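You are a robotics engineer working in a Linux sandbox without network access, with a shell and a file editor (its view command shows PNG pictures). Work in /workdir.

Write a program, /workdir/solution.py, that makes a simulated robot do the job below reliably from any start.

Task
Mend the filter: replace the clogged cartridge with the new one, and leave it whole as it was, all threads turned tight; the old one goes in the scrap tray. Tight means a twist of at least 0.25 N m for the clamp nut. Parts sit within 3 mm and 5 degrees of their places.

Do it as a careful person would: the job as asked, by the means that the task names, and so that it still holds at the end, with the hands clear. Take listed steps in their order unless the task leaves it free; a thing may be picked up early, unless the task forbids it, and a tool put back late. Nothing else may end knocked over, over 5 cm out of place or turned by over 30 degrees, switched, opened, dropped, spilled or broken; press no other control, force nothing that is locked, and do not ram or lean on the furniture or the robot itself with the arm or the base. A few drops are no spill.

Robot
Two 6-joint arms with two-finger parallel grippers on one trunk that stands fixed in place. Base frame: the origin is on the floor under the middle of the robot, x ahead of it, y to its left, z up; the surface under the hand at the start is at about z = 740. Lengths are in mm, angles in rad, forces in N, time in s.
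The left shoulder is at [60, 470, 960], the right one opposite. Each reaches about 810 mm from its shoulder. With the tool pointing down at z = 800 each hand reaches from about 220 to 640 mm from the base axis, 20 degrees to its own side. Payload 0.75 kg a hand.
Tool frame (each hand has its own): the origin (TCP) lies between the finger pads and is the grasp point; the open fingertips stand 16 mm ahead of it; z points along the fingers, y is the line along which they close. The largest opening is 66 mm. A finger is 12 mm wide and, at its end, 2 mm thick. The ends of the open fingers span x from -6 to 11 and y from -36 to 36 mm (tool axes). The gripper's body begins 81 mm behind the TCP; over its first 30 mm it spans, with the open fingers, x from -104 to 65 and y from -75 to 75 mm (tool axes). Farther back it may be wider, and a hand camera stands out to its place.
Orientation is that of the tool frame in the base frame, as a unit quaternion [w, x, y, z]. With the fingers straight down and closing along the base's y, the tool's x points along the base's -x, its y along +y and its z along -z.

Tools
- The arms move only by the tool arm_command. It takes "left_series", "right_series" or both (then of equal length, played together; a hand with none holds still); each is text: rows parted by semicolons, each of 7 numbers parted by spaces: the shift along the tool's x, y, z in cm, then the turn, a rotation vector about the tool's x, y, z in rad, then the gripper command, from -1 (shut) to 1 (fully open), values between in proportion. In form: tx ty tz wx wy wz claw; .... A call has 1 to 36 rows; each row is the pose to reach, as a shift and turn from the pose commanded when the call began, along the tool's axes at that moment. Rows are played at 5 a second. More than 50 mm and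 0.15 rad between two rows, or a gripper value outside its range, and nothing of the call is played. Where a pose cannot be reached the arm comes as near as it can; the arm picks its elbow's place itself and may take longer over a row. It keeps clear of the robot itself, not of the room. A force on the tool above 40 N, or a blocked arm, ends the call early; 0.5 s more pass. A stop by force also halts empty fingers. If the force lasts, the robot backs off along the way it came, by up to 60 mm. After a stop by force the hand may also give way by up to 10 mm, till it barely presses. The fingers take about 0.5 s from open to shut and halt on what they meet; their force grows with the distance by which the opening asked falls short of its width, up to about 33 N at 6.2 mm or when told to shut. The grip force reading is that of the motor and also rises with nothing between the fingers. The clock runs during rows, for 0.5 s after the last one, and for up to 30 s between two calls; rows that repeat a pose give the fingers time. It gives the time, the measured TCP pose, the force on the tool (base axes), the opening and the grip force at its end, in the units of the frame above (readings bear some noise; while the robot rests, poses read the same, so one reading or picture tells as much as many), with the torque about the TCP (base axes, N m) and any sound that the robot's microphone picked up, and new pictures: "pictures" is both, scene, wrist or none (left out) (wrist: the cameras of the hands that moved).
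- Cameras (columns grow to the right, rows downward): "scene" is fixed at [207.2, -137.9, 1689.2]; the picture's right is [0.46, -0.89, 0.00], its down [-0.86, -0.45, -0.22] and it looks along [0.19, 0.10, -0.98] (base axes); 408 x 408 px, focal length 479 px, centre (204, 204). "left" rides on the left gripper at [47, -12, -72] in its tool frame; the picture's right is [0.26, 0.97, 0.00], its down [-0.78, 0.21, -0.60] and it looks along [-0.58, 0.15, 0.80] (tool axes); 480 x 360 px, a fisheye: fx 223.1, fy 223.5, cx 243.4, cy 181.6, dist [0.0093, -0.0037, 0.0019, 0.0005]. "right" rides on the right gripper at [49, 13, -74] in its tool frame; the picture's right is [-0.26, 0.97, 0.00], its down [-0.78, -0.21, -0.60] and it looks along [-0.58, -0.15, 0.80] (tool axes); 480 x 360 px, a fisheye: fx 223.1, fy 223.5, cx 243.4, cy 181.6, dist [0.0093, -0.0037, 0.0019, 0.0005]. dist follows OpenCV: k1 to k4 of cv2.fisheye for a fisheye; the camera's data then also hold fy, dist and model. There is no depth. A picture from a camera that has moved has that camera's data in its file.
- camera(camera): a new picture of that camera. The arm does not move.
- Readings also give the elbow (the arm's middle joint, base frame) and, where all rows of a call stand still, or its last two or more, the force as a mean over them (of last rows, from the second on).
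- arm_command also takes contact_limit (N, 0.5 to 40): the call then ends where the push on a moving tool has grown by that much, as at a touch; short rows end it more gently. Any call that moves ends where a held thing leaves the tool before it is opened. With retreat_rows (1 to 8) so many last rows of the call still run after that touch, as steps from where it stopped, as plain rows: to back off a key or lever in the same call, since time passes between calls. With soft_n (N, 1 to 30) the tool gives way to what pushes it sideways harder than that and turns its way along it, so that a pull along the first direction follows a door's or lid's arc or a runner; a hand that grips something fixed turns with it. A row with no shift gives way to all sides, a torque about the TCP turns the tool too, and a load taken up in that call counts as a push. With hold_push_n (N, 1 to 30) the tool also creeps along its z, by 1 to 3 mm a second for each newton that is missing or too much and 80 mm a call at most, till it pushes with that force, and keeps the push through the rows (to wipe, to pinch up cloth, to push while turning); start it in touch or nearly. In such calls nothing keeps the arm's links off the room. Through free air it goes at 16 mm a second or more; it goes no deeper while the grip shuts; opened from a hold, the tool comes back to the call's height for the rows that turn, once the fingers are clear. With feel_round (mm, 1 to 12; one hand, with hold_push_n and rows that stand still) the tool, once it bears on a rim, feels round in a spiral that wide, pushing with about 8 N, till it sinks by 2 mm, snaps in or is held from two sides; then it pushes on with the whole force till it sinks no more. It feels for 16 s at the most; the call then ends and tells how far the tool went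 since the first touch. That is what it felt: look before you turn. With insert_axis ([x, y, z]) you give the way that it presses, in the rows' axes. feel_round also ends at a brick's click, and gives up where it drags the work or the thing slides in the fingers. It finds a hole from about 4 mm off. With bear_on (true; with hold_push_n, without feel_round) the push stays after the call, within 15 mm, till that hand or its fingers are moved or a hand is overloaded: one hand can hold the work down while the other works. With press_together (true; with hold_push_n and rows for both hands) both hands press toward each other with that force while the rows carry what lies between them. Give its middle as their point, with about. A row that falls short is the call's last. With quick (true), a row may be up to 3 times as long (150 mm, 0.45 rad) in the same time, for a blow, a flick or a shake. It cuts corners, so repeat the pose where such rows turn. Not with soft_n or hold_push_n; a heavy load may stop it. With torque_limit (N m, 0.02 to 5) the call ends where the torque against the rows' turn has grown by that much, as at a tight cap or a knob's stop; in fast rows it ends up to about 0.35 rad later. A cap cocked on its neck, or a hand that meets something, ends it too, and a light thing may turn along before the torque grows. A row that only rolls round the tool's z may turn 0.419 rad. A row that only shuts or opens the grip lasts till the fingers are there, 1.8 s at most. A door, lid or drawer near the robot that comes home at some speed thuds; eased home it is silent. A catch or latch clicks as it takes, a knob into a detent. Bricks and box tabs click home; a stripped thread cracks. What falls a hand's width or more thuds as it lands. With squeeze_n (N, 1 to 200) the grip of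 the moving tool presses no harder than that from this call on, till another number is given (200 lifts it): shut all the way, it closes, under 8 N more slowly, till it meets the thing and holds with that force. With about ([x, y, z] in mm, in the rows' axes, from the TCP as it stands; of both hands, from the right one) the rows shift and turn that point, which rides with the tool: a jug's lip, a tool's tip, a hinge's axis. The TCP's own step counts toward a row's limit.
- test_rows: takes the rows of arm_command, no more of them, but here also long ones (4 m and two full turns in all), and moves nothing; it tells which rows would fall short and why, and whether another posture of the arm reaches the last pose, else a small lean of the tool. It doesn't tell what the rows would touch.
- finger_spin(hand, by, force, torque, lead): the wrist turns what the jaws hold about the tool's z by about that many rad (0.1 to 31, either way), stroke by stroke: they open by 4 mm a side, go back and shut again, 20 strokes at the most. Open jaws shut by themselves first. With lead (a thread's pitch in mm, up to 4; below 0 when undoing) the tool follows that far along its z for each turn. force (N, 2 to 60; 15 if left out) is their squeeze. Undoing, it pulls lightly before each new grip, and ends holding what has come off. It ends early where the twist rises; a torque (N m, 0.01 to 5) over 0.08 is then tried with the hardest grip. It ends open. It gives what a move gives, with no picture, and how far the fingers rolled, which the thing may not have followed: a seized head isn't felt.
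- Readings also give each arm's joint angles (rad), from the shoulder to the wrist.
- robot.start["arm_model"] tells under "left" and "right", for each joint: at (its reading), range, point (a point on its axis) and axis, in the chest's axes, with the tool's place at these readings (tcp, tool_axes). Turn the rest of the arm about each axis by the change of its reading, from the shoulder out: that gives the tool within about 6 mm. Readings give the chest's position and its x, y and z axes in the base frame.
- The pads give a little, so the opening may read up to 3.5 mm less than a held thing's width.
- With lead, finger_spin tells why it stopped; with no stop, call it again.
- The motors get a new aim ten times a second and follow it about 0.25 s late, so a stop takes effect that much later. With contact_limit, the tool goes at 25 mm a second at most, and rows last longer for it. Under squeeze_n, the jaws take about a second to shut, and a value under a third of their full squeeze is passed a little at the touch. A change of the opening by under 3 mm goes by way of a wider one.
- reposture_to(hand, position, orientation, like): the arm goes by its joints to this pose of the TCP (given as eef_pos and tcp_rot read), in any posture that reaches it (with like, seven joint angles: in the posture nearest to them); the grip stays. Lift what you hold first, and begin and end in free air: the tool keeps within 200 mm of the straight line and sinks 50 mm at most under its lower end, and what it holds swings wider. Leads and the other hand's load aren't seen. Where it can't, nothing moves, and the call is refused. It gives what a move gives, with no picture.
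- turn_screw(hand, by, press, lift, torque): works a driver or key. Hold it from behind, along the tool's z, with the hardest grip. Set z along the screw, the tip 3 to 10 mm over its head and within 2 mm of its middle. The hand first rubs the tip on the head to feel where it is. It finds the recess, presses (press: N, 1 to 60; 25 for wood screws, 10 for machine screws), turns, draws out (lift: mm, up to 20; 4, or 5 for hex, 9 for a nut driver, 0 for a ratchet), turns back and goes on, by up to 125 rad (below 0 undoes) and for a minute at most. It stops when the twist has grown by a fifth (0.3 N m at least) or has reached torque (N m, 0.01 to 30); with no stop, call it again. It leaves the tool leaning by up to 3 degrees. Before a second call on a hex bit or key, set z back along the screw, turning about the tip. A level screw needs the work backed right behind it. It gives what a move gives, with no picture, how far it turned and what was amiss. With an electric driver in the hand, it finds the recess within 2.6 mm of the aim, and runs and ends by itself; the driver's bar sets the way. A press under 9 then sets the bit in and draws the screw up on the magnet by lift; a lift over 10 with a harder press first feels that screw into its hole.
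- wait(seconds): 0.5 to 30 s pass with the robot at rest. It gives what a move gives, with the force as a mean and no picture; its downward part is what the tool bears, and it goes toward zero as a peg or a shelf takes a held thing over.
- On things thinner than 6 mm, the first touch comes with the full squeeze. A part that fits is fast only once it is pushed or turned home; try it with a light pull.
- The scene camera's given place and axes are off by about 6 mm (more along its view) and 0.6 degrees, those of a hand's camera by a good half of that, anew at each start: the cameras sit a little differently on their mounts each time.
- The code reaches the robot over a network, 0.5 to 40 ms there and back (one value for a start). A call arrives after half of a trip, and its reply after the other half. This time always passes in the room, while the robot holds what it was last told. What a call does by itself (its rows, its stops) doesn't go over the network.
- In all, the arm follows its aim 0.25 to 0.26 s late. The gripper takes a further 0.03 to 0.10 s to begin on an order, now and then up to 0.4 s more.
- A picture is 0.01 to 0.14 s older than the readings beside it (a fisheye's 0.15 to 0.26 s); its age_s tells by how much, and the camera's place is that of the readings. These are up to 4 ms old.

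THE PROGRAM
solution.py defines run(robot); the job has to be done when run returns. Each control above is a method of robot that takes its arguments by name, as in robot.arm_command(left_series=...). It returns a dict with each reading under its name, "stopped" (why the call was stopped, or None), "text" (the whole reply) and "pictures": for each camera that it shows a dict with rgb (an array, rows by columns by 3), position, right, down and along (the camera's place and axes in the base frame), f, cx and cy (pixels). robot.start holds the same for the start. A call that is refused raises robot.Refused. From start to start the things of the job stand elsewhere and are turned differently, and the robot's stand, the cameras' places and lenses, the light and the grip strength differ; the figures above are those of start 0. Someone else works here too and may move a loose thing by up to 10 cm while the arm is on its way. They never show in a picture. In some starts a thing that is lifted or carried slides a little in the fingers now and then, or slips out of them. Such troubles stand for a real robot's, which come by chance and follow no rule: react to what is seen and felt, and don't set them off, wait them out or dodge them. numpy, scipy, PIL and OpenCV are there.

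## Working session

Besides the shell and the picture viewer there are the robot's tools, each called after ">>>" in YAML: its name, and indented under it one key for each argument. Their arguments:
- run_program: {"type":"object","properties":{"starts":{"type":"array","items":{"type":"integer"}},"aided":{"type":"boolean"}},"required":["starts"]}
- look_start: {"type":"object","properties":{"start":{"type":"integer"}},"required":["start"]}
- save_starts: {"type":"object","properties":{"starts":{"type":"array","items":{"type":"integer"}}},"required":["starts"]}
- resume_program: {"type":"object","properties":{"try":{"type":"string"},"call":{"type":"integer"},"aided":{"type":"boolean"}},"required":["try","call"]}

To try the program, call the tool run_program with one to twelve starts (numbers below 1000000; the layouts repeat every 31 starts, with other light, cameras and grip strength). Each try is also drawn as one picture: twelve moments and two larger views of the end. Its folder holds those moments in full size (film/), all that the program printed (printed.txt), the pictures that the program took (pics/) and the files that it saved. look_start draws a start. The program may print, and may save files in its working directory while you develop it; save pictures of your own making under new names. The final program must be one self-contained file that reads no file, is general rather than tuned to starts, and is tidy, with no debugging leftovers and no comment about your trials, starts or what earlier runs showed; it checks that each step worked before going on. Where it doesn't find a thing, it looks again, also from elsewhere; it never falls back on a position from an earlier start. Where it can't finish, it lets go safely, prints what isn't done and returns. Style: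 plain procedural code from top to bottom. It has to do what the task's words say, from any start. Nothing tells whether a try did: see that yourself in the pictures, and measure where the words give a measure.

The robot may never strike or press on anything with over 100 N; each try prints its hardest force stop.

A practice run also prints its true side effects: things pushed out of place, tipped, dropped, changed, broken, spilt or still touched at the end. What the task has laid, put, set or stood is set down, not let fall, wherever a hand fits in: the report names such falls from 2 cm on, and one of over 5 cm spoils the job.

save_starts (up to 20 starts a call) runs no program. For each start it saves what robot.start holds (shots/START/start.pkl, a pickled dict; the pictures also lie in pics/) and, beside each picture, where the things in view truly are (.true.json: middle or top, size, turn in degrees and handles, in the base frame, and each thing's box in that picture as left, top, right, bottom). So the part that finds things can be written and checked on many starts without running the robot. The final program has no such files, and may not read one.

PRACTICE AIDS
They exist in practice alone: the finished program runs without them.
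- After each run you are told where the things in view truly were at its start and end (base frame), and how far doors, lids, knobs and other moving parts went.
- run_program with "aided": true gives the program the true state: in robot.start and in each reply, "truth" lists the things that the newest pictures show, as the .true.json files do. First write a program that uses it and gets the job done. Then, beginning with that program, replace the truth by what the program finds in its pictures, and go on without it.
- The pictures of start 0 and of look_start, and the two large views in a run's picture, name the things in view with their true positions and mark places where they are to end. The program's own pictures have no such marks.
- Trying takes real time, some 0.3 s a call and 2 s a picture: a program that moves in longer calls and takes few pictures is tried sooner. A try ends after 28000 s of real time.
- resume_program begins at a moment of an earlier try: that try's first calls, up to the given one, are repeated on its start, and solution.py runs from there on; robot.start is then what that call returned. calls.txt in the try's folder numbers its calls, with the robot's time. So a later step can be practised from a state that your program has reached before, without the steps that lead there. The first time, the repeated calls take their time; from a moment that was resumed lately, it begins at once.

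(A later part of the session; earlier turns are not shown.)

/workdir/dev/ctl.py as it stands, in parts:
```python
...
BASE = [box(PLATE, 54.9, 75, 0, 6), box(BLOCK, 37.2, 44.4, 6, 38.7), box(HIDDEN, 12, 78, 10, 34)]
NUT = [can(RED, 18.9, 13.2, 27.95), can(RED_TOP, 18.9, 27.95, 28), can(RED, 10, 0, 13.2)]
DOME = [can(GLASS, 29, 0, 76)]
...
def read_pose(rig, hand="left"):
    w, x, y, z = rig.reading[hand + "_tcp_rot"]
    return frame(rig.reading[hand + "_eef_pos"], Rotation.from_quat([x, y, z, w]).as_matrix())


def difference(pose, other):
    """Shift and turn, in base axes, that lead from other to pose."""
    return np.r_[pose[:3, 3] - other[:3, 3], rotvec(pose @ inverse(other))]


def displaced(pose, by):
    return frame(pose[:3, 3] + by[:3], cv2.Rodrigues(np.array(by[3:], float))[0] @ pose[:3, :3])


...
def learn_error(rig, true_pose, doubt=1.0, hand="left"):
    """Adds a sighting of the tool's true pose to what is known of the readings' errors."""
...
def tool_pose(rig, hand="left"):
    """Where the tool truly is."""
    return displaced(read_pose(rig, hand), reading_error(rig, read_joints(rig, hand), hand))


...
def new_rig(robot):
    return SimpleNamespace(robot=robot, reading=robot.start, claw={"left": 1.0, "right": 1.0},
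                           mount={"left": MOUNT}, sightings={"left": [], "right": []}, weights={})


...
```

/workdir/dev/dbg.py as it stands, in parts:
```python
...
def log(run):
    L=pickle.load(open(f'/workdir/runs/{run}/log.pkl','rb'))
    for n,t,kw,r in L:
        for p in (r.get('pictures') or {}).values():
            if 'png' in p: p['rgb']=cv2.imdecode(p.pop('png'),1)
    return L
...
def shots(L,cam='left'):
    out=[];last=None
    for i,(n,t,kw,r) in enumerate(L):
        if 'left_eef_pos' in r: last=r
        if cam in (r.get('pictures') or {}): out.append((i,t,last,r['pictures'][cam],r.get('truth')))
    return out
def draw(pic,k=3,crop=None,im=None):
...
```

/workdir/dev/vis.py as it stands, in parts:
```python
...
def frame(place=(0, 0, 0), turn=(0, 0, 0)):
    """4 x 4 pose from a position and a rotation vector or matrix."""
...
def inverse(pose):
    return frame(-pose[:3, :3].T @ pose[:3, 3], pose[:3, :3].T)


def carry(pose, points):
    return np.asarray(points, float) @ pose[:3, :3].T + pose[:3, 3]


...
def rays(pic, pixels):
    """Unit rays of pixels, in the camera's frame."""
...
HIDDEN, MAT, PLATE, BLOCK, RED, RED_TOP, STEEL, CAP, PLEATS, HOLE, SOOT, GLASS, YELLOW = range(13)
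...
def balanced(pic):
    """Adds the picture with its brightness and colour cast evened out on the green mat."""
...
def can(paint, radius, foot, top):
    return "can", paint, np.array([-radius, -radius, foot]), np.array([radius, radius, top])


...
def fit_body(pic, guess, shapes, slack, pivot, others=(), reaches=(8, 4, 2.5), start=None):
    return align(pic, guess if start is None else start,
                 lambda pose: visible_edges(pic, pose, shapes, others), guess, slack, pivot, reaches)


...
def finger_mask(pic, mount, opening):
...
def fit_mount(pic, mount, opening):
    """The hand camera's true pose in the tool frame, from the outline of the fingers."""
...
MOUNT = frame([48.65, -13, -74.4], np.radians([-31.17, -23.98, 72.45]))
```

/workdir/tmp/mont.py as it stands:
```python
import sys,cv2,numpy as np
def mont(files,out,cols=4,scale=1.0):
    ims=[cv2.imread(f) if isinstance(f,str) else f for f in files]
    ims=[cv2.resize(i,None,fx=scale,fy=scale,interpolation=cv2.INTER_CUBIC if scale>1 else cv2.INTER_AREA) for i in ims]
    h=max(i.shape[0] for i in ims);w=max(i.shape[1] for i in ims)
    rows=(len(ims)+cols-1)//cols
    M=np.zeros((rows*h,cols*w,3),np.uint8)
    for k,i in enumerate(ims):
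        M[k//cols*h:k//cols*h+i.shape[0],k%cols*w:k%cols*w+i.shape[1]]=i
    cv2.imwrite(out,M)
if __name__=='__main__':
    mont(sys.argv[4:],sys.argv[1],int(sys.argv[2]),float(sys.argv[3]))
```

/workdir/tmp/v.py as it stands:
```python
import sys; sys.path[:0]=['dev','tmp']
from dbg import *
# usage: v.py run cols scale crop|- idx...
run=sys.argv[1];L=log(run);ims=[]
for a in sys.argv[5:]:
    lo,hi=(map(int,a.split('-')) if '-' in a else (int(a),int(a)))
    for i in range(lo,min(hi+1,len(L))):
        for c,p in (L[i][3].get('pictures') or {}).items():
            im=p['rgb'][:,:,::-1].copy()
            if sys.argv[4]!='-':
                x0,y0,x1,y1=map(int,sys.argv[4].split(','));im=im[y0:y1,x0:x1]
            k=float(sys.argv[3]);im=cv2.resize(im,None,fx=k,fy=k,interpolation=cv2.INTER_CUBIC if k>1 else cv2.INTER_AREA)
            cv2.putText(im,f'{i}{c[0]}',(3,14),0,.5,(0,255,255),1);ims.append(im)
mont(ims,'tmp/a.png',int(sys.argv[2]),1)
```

View /workdir/tmp/a.png

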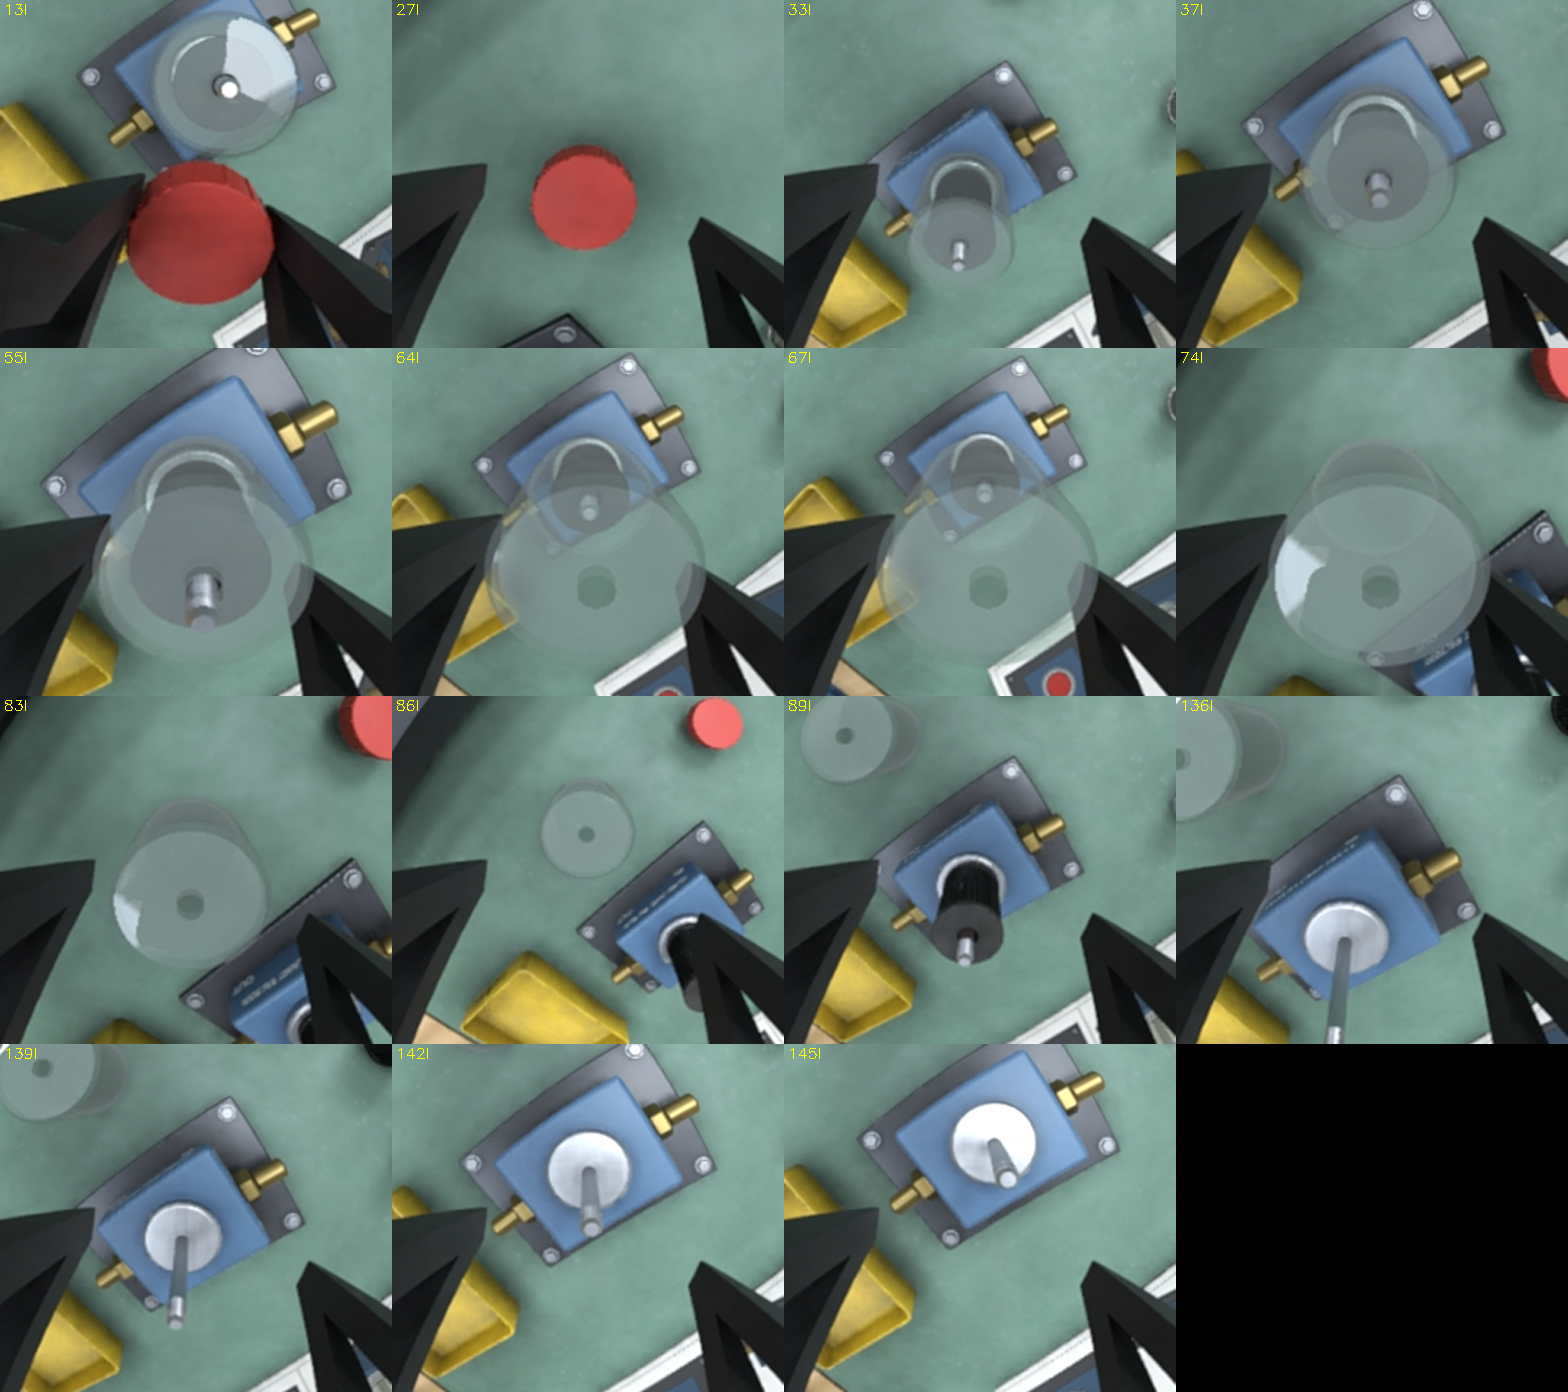

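```bash
cd /workdir; cat > tmp/z.py <<'E'
import sys; sys.path[:0]=['dev','tmp']
from dbg import *
L=log('007_start3');ims=[]
print([(i,list(r['pictures'])) for i,(n,t,kw,r) in enumerate(L) if r.get('pictures') and i>88])
def crop(i,cx,cy,h=36,k=5):
    im=L[i][3]['pictures']['left']['rgb'][:,:,::-1];return cv2.resize(im[max(cy-h,0):cy+h,cx-h:cx+h],None,fx=k,fy=k,interpolation=cv2.INTER_CUBIC)
mont([crop(55,250,165),crop(107,250,180),crop(13,268,62),crop(67,250,160),crop(133,240,190,72,2.5),crop(139,232,170),crop(151,250,160),crop(113,250,130,90,2)],'tmp/a.png',4,1)
E
python3 tmp/z.py
```

```text
[(89, ['left']), (99, ['left']), (104, ['left']), (107, ['left']), (110, ['left']), (113, ['left']), (119, ['left']), (122, ['left']), (126, ['left']), (129, ['left']), (130, ['scene']), (133, ['left']), (136, ['left']), (139, ['left']), (142, ['left']), (145, ['left']), (148, ['left']), (151, ['left'])]
```

View /workdir/tmp/a.png

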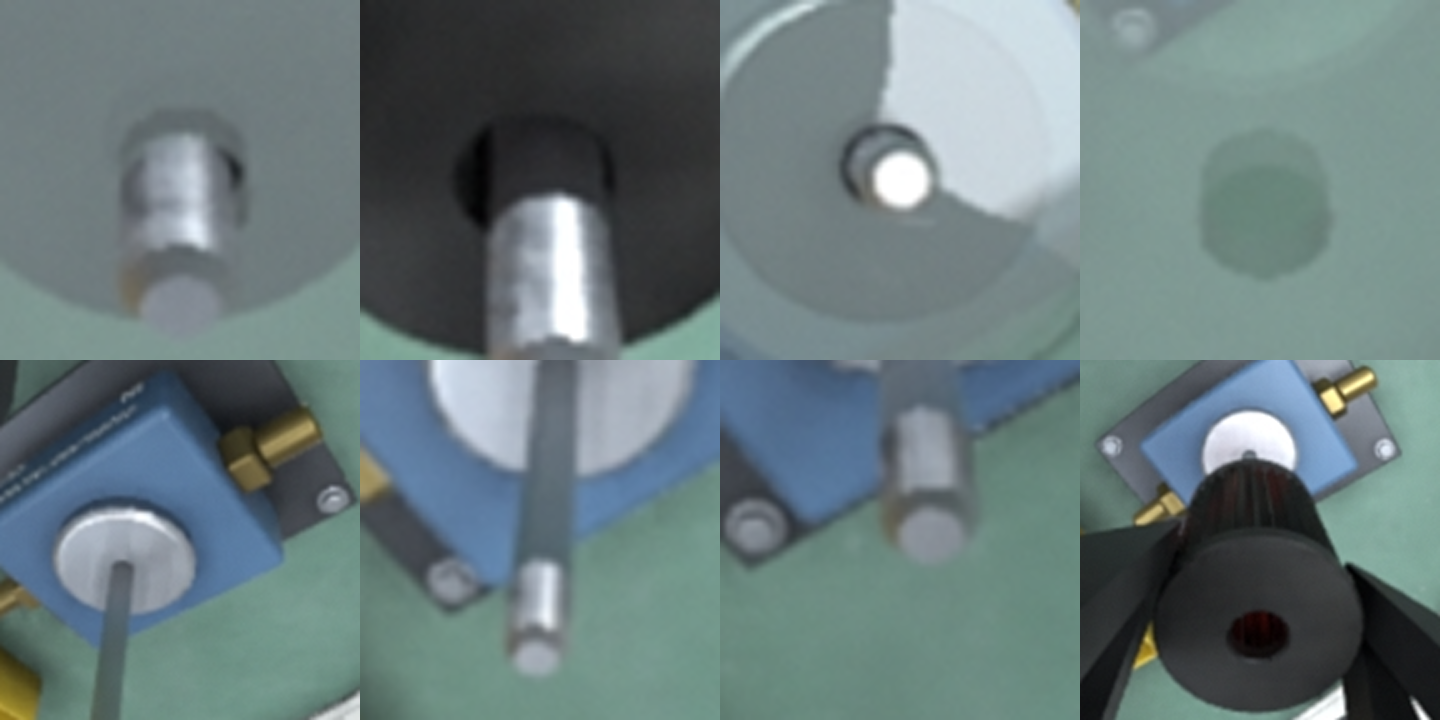

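```bash
cd /workdir
cat > tmp/p.py <<'E'
import sys; sys.path[:0]=['dev','tmp']
exec(open('dev/vis.py').read()+open('dev/ctl.py').read())
from dbg import *
L6=log('006_start3');L=log('007_start3');rig=new_rig(SimpleNamespace(start=L6[0][3]));F=frame([415,60,740])
S=shots(L6);mount,_=fit_mount(balanced(S[1][3]),MOUNT,66);rig.mount['left']=mount
def prep(s):
    rig.reading=s[2];pic=balanced(s[3]);pic['fingers']=finger_mask(pic,mount,s[2]['left_opening']);pic['pose']=tool_pose(rig)@mount;return pic
rig.reading=S[2][2];learn_error(rig,displaced(read_pose(rig),np.r_[3,2.2,0,np.radians([2.8,-1.5,-1.5])]),10)
for k,s in enumerate(S[2:]):
    pic=prep(s);g=inverse(pic['pose'])@F
    if k<4:
        pose,sh=fit_body(pic,g,BASE+[can(RED,18.9,129.2,143.95),can(RED_TOP,18.9,143.95,144)],[15,15,15,.1,.1,.1],[0,0,140],others=[(g,[can(GLASS,29.5,40,116)])])
        T=F@inverse(pose)@inverse(mount);print(s[0],sh,difference(T,tool_pose(rig))*[1,1,1,57,57,57]);learn_error(rig,T)
    else:
        pose,sh=fit_body(pic,g@frame([0,0,119]),NUT,[5,5,5,.03,.03,.001],[0,0,28]);N=pic['pose']@pose
        pb,sb=fit_body(pic,g,BASE,[5,5,5,.002,.002,.002],[0,0,140],others=[(pose,NUT),(g,[can(GLASS,29.5,40,116)])])
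        print(s[0],'%.2f'%sh,carry(N,[0,0,28]),np.degrees(N[:2,2]),'base',difference(pic['pose']@pb,F)*[1,1,1,57,57,57])
S={s[0]:s for s in shots(L)}
A=[];B=[]
for i,uv in [(55,(214+180.5/5-.5,129+305.5/5-.5)),(13,(232+181.5/5-.5,26+180.5/5-.5)),(139,(196+176.5/5-.5,134+296.5/5-.5)),(151,(214+209.5/5-.5,124+175.5/5-.5))]:
    pic=prep(S[i]);d=pic['pose'][:3,:3]@rays(pic,uv);o=pic['pose'][:3,3];Q=np.eye(3)-np.outer(d,d);A.append(Q);B.append(Q@o)
    print(i,o+d*(865-o[2])/d[2])
print(np.linalg.lstsq(np.vstack(A),np.concatenate(B),rcond=None)[0])
ims=[]
for i,name,sh,H in [(13,'clamp nut',NUT,28),(18,'clamp nut',NUT,28),(27,'clamp nut',NUT,28),(64,'filter dome',DOME,76),(67,'filter dome',DOME,76),(74,'filter dome',DOME,76),(83,'filter dome',DOME,76),(86,'filter dome',DOME,76)]:
    pic=prep(S[i]);c=np.array([t for t in S[i][4] if t['name']==name][0]['centre'])
    g=inverse(pic['pose'])@frame(c+[2,1,-H/2]);pose,s=fit_body(pic,g,sh,[5,5,5,.05,.05,.001],[0,0,H]);N=pic['pose']@pose
    print(i,name,'%.2f'%s,carry(N,[0,0,H/2])-c,np.degrees(N[:2,2]))
    if H>30: ims.append(draw(pic,2,(140,20,360,240)))
    if i==83:
        for uv in [(240,120),(240,80),(320,80),(170,80)]: print(pic['colour'][uv[1]-3:uv[1]+3,uv[0]-3:uv[0]+3].mean((0,1)))
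    if i in (74,86,67):
        col=cv2.GaussianBlur(pic['colour'],(0,0),1);gr=np.log(col[...,1]+1)-.5*np.log((col[...,0]+1)*(col[...,2]+1));ims.append(cv2.resize(cv2.applyColorMap(np.clip(gr*900,0,255).astype(np.uint8),cv2.COLORMAP_VIRIDIS)[20:240,140:360],None,fx=2,fy=2))
mont(ims,'tmp/a.png',4,0.8)
E
python3 tmp/p.py
```

```text
7 0.9230769230769231 [ 0.13 -0.18  0.05  0.8  -0.21 -0.25]
10 0.926605504587156 [-0.5  -0.08 -0.42 -0.22 -0.1   0.17]
17 0.9707317073170731 [-1.09 -0.44 -0.22 -0.11 -0.15  0.19]
20 0.9726027397260274 [ 0.23 -0.08  0.05  0.08  0.03  0.05]
39 0.92 [414.6   61.99 885.49] [-0.92  1.88] base [ 0.15  1.97 -0.2   0.   -0.01  0.03]
52 0.95 [414.47  62.   885.92] [-0.52  1.85] base [-0.31  1.7  -0.65  0.03 -0.01 -0.  ]
70 0.96 [414.28  62.2  886.95] [-0.62  1.79] base [-0.63  2.14 -0.15  0.   -0.01  0.02]
83 0.94 [414.47  62.03 887.85] [-0.88  1.91] base [-0.1   2.05 -0.51  0.   -0.    0.02]
91 0.98 [414.48  62.08 888.64] [-0.82  2.05] base [ 0.14  2.18 -0.6   0.   -0.01  0.  ]
99 0.96 [414.24  62.02 889.53] [-0.84  1.75] base [-0.5   2.07 -0.44  0.01 -0.01  0.01]
117 0.99 [414.45  62.23 890.31] [-0.95  1.7 ] base [-0.11  2.26 -0.33  0.   -0.    0.02]
126 0.96 [414.31  62.18 890.92] [-0.51  1.91] base [-0.53  1.83 -0.67  0.03 -0.   -0.01]
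137 0.98 [414.54  61.97 891.52] [-0.56  1.81] base [-0.45  2.1  -0.58  0.   -0.01  0.  ]
55 [417.51  58.51 865.  ]
13 [415.26  59.93 865.  ]
139 [417.35  58.53 865.  ]
151 [416.84  58.71 865.  ]
[415.    59.97 868.39]
13 clamp nut 1.00 [-0.38  0.51  0.24] [ 0.01 -0.18]
18 clamp nut 0.97 [-1.31 -0.32 -0.26] [-0.48  0.07]
27 clamp nut 0.98 [-1.16 -0.94 -0.02] [0.88 0.76]
64 filter dome 0.46 [ 2.66 -0.12 -4.03] [-3.34 -0.27]
67 filter dome 0.34 [ 2.48  0.36 -0.83] [-1.04 -0.85]
74 filter dome 0.79 [ 0.09 -1.12 -3.16] [ 0.27 -0.16]
83 filter dome 0.80 [ 0.11 -1.43 -3.81] [-0.19  0.36]
[116.23 141.21 126.97]
[100.52 118.04 105.82]
[114.45 148.7  127.94]
[ 91.19 120.44 102.9 ]
86 filter dome 0.96 [ 0.37 -1.06 -4.54] [-0.45  0.07]
```

View /workdir/tmp/a.png

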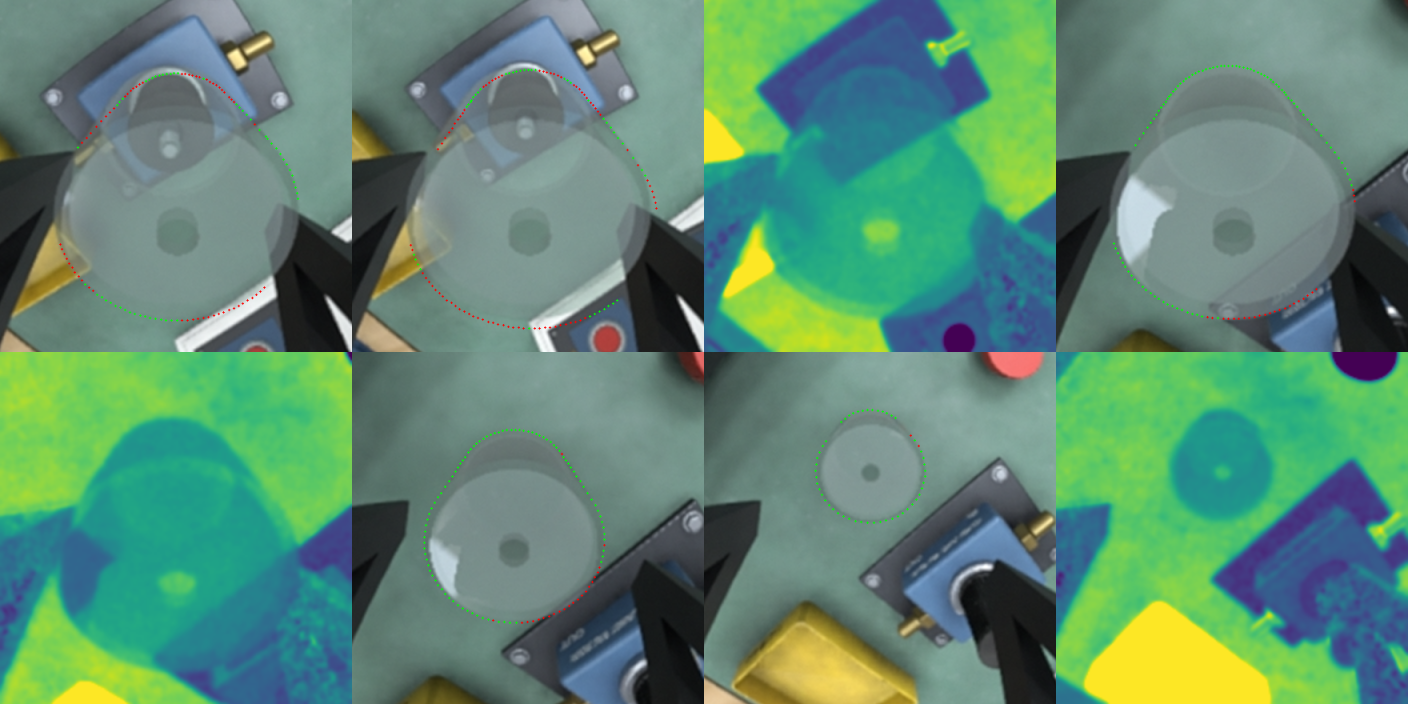

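```bash
cd /workdir; ls; ls dev tmp runs; cat dev/vis.py
```

```text
dev
pics
runs
shots
solution.py
start0
tmp
dev:
base.py
ctl.py
dbg.py
e1.py
e2.py
e3.py
e4.py
e5.py
geo.py
vis.py
wrap.py

runs:
002_start3
003_start0
003_start2
003_start5
004_start3
005_start3
006_start3
007_start3

tmp:
V.pkl
a.png
ax.py
b.png
ba.py
ba2.py
c.py
f.py
f2.py
h.py
h2.py
jo.py
m_scene.png
mont.py
p.py
tr.py
v.py
z.py
import cv2
import numpy as np
from scipy.optimize import least_squares
from scipy.spatial.transform import Rotation

UP = np.array([0.0, 0.0, 1.0])

# ---------------------------------------------------------------- frames

def frame(place=(0, 0, 0), turn=(0, 0, 0)):
    """4 x 4 pose from a position and a rotation vector or matrix."""
    pose = np.eye(4)
    turn = np.asarray(turn, float)
    pose[:3, :3] = turn if turn.ndim == 2 else cv2.Rodrigues(turn)[0]
    pose[:3, 3] = place
    return pose


def inverse(pose):
    return frame(-pose[:3, :3].T @ pose[:3, 3], pose[:3, :3].T)


def carry(pose, points):
    return np.asarray(points, float) @ pose[:3, :3].T + pose[:3, 3]


def rotvec(pose):
    return Rotation.from_matrix(pose[:3, :3]).as_rotvec()


def unit(v):
    v = np.asarray(v, float)
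    return v / (np.linalg.norm(v, axis=-1, keepdims=True) + 1e-12)


# ---------------------------------------------------------------- cameras

def given_pose(pic):
    axes = np.array([pic["right"], pic["down"], pic["along"]], float).T
    return frame(pic["position"], Rotation.from_matrix(axes).as_matrix())


def project(pic, points):
    """Pixels of points that are given in the camera's frame."""
    x, y, z = np.moveaxis(np.asarray(points, float), -1, 0)
    if pic.get("model") == "fisheye":
        r = np.hypot(x, y) + 1e-9
        angle = np.arctan2(r, z)
        scale = angle * np.polyval([*pic["dist"][::-1], 1], angle ** 2) / r
    else:
        scale = 1 / np.maximum(z, 1)
    return np.stack([pic["cx"] + pic["f"] * x * scale,
                     pic["cy"] + pic.get("fy", pic["f"]) * y * scale], -1)


def rays(pic, pixels):
    """Unit rays of pixels, in the camera's frame."""
    u, v = np.moveaxis(np.asarray(pixels, float), -1, 0)
    x, y = (u - pic["cx"]) / pic["f"], (v - pic["cy"]) / pic.get("fy", pic["f"])
    if pic.get("model") != "fisheye":
        return unit(np.stack([x, y, np.ones_like(x)], -1))
    r = angle = np.hypot(x, y) + 1e-9
    for _ in range(4):
        angle = r / np.polyval([*pic["dist"][::-1], 1], angle ** 2)
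    return np.stack([np.sin(angle) * x / r, np.sin(angle) * y / r, np.cos(angle)], -1)


def in_view(pic, pixels):
    rows, cols = pic["rgb"].shape[:2]
    u, v = pixels[..., 0], pixels[..., 1]
    inside = (u > 1) & (u < cols - 2) & (v > 1) & (v < rows - 2)
    if pic.get("model") == "fisheye":
        inside &= np.hypot(u - pic["cx"], v - pic["cy"]) < 236
    return inside


def sample(image, pixels):
    pixels = np.asarray(pixels, np.float32)
    return cv2.remap(image, pixels[..., 0], pixels[..., 1], cv2.INTER_CUBIC,
                     borderMode=cv2.BORDER_REPLICATE)


HIDDEN, MAT, PLATE, BLOCK, RED, RED_TOP, STEEL, CAP, PLEATS, HOLE, SOOT, GLASS, YELLOW = range(13)
COLOURS = np.array([
    [0, 0, 0], [105, 140, 118], [100, 100, 108], [85, 120, 160], [150, 45, 42], [205, 75, 70],
    [165, 165, 168], [240, 240, 238], [165, 160, 145], [60, 60, 60], [45, 45, 42],
    [135, 155, 145], [190, 165, 55]], float)


def balanced(pic):
    """Adds the picture with its brightness and colour cast evened out on the green mat."""
    rgb = pic["rgb"].astype(np.float32)
    r, g, b = np.moveaxis(cv2.GaussianBlur(rgb, (0, 0), 2) + 1, -1, 0)
    mat = (g * g > 1.25 * r * b) & (g > 50) & (b > 0.85 * r) & (b < 1.1 * g)
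    gain = COLOURS[MAT] / np.median(rgb[mat], 0) if mat.sum() > 1500 else np.ones(3)
    return dict(pic, colour=cv2.GaussianBlur(rgb * gain.astype(np.float32), (0, 0), 0.7), gain=gain)


# ---------------------------------------------------------------- shapes

def box(paint, half_x, half_y, foot, top, y=0.0):
    return "box", paint, np.array([-half_x, y - half_y, foot]), np.array([half_x, y + half_y, top])


def can(paint, radius, foot, top):
    return "can", paint, np.array([-radius, -radius, foot]), np.array([radius, radius, top])


def ray_depths(shape, origin, directions):
    """How far each ray goes till it meets the shape (inf where it misses)."""
    kind, _, low, high = shape
    d = np.where(np.abs(directions) < 1e-9, 1e-9, directions)
    a, b = (low - origin) / d, (high - origin) / d
    enter, leave = np.minimum(a, b).max(-1), np.maximum(a, b).min(-1)
    if kind == "can":
        square = d[..., 0] ** 2 + d[..., 1] ** 2
        middle = -(d[..., :2] @ origin[:2]) / square
        spread = middle ** 2 - (origin[:2] @ origin[:2] - high[0] ** 2) / square
        root = np.sqrt(np.maximum(spread, 0))
        enter, leave = np.maximum(enter, middle - root), np.minimum(leave, middle + root)
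    return np.where((enter < leave) & (enter > 0), enter, np.inf)


def paints_at(pic, bodies, pixels):
    """The paint and depth that bodies (pose in the camera's frame, shapes) show at pixels."""
    directions = rays(pic, pixels)
    paint, depth = np.full(pixels.shape[:-1], MAT), np.full(pixels.shape[:-1], np.inf)
    for pose, shapes in bodies:
        origin, local = inverse(pose)[:3, 3], directions @ pose[:3, :3]
        for shape in shapes:
            met = ray_depths(shape, origin, local)
            paint[met < depth] = shape[1]
            depth = np.minimum(depth, met)
    paint[~in_view(pic, pixels)] = HIDDEN
    if "fingers" in pic:
        paint[sample(pic["fingers"], pixels) > 0] = HIDDEN
    return paint, depth


def outline(shape, eye, spacing):
    """Points and tangents along the edges of a shape as seen from eye."""
    kind, _, low, high = shape
    points, tangents, lines = [], [], []
    if kind == "box":
        corners = np.array([[x, y, z] for x in (low[0], high[0]) for y in (low[1], high[1])
                            for z in (low[2], high[2])])
        lines = [(corners[i], corners[i | bit]) for i in range(8) for bit in (1, 2, 4) if not i & bit]
    else:
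        radius = high[0]
        angles = np.linspace(0, 2 * np.pi, max(20, int(2 * np.pi * radius / spacing)), endpoint=False)
        ring = np.stack([np.cos(angles), np.sin(angles), 0 * angles], 1)
        for z in (high[2], low[2])[:1 + int(high[2] - low[2] > 0.5)]:
            points.append(radius * ring + z * UP)
            tangents.append(np.cross(UP, ring))
        away = np.hypot(eye[0], eye[1])
        if away > radius:
            for side in (-1, 1):
                angle = np.arctan2(eye[1], eye[0]) + side * np.arccos(radius / away)
                at = radius * np.array([np.cos(angle), np.sin(angle), 0])
                lines.append((at + low[2] * UP, at + high[2] * UP))
    for a, b in lines:
        across = np.linalg.norm(np.cross(b - a, unit((a + b) / 2 - eye)))
        along = np.linspace(0, 1, int(across / spacing) + 1)[1:-1, None]
        points.append(a + along * (b - a))
        tangents.append(np.repeat(unit(b - a)[None], len(along), 0))
    return np.concatenate(points), np.concatenate(tangents)


def edge_normals(pic, pose, points, tangents):
    pixels = project(pic, carry(pose, points))
    along = unit(project(pic, carry(pose, points + 0.05 * tangents)) - pixels)
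    return pixels, np.stack([-along[:, 1], along[:, 0]], 1)


def visible_edges(pic, pose, shapes, others):
    """Edge points of a body that part two paints, and the change of colour across each."""
    eye = inverse(pose)[:3, 3]
    parts = [outline(s, eye, 4 * np.linalg.norm(eye - s[3][2] * UP) / pic["f"])
             for s in shapes if s[1] != HIDDEN]
    points, tangents = (np.concatenate(part) for part in zip(*parts))
    owner = np.concatenate([[i] * len(p[0]) for i, p in enumerate(parts)])
    pixels, normals = edge_normals(pic, pose, points, tangents)
    probes = pixels[:, None] + np.array([-3, -0.15, 0.15, 3])[:, None] * normals[:, None]
    paint, depth = paints_at(pic, [(pose, shapes), *others], probes)
    keep = (paint[:, 0] == paint[:, 1]) & (paint[:, 2] == paint[:, 3]) & (paint[:, 1] != paint[:, 2])
    keep &= (paint != HIDDEN).all(1) & (np.abs(depth[:, 1:3].min(1) - np.linalg.norm(points - eye, axis=1)) < 12)
    change = COLOURS[paint[:, 2]] - COLOURS[paint[:, 1]]
    by_light = np.isin(paint, (CAP, HOLE, SOOT)).any(1) | np.isin(paint, (RED, RED_TOP)).all(1)
    change[~by_light] -= change[~by_light].mean(1, keepdims=True)
    pic["dbg"] = owner[keep], paint[keep]
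    return points[keep], pixels[keep], normals[keep], change[keep]


def find_edges(pic, pixels, normals, change, reach):
    """Where, along each normal, the colour changes as expected, and how clearly (0 to 1)."""
    steps = np.arange(-reach - 1.5, reach + 1.6, 0.5)
    line = pixels[:, None] + steps[:, None] * normals[:, None]
    side = np.stack([normals[:, 1], -normals[:, 0]], 1)[:, None]
    colour = sum(sample(pic["colour"], line + k * side) for k in (-1.3, 0, 1.3)) / 3
    level = np.einsum("nsc,nc->ns", colour, change / (change ** 2).sum(1, keepdims=True))
    rise, steps = level[:, 4:] - level[:, :-4], steps[2:-2]
    peak = (rise[:, 1:-1] >= rise[:, :-2]) & (rise[:, 1:-1] >= rise[:, 2:])
    score = np.where(peak, np.minimum(rise[:, 1:-1], 0.4), -1) * (1 - 0.4 * (steps[1:-1] / reach) ** 2)
    row, best = np.arange(len(pixels)), score.argmax(1) + 1
    a, b, c = rise[row, best - 1], rise[row, best], rise[row, best + 1]
    offset = steps[best] + 0.25 * np.clip((a - c) / np.minimum(a - 2 * b + c, -1e-6), -2, 2)
    return pixels + offset[:, None] * normals, np.clip((score.max(1) - 0.05) / 0.15, 0, 1)


def align(pic, pose, edges, guess, slack, pivot, reaches):
    """Moves a body's pose (camera frame) till its edges lie on those of the picture.

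    slack: how far (mm, rad) it may stray from guess, about its own point pivot.
    Returns the pose and the share of the edge points that were found."""
    hub = frame(pivot)
    weight = 1 / np.asarray(slack, float)
    share = 0.0
    for reach in reaches:
        points, pixels, normals, change = edges(pose)
        if len(points) < 8:
            return pose, 0.0
        found, clear = find_edges(pic, pixels, normals, change, reach)
        for round_ in range(5):
            def miss(step):
                moved = pose @ hub @ frame(step[:3], step[3:]) @ inverse(hub)
                return ((project(pic, carry(moved, points)) - found) * normals).sum(1)
            now = miss(np.zeros(6))
            slope = np.stack([(miss(1e-4 * axis) - now) / 1e-4 for axis in np.eye(6)], 1)
            scale = max(0.5, reach / (1.5 + 1.5 * round_))
            trust = clear / (1 + (now / scale) ** 2) / max(0.8, scale)
            strayed = inverse(guess @ hub) @ pose @ hub
            stray = np.r_[strayed[:3, 3], rotvec(strayed)]
            step = np.linalg.lstsq(np.vstack([slope * trust[:, None], np.diag(weight)]),
                                   -np.r_[now * trust, stray * weight], rcond=None)[0]
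            pose = pose @ hub @ frame(step[:3], step[3:]) @ inverse(hub)
        share = float(np.mean((np.abs(now) < 1.0) & (clear > 0.2)))
    pic["fit"] = points, found, normals, clear, now
    return pose, share


def fit_body(pic, guess, shapes, slack, pivot, others=(), reaches=(8, 4, 2.5), start=None):
    return align(pic, guess if start is None else start,
                 lambda pose: visible_edges(pic, pose, shapes, others), guess, slack, pivot, reaches)


FX = 0.0
FINGER_LINES = np.array([[[14.5, 17.6, -20], [7.2, 2.1, 16]], [[7.2, 0, 16], [-2.7, 0, 16]],
                         [[-2.7, 0, 16], [-19.05, 4.56, -30]]])
FINGER_HULLS = [np.array([[7.2, 0, 16], [7.2, 2.1, 16], [-2.7, 0, 16], [-28, 7, -56], [20, 5.5, -40],
                          [19, 27, -40], [14.5, 17.6, -20], [-19, 4.6, -30], [-11, 2.3, -7]]),
                np.array([[20, 5.5, -40], [27, 6, -47], [27, 7, -55], [20, 7, -62], [-28, 7, -56],
                          [-28, 9, -75], [-28, 35, -75], [20, 32, -62], [27, 30, -55], [27, 30, -46],
                          [19, 29, -38]])]


def finger_points(points, side, opening):
    return (points + [FX, opening / 2, 0]) * [1, side, 1]


def finger_mask(pic, mount, opening):
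    mask = np.zeros(pic["rgb"].shape[:2], np.uint8)
    for side in (-1, 1):
        for hull in FINGER_HULLS:
            between = (hull[:, None] + hull[None]).reshape(-1, 3) / 2
            pixels = project(pic, carry(inverse(mount), finger_points(between, side, opening)))
            cv2.fillConvexPoly(mask, cv2.convexHull(np.round(pixels).astype(np.int32)), 1)
    return cv2.dilate(mask, np.ones((5, 5), np.uint8))


def fit_mount(pic, mount, opening):
    """The hand camera's true pose in the tool frame, from the outline of the fingers."""
    points, tangents = [], []
    for side in (-1, 1):
        spots = (np.linspace(0.2, 0.92, 14), np.linspace(0.25, 0.75, 5), np.linspace(0.08, 0.9, 14))
        for (a, b), along in zip(finger_points(FINGER_LINES, side, opening), spots):
            points += [a + t * (b - a) for t in along]
            tangents += [side * unit(b - a)] * len(along)
    points, tangents = np.array(points), np.array(tangents)
    change = np.tile([60.0, 90.0, 70.0], (len(points), 1))
    pose, share = align(pic, inverse(mount), lambda p: (points, *edge_normals(pic, p, points, tangents), change),
                        inverse(mount), [4, 4, 5, 0.006, 0.006, 0.006], mount[:3, 3], (16, 10, 5, 2.5, 2))
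    return inverse(pose), share


MOUNT = frame([48.65, -13, -74.4], np.radians([-31.17, -23.98, 72.45]))
```

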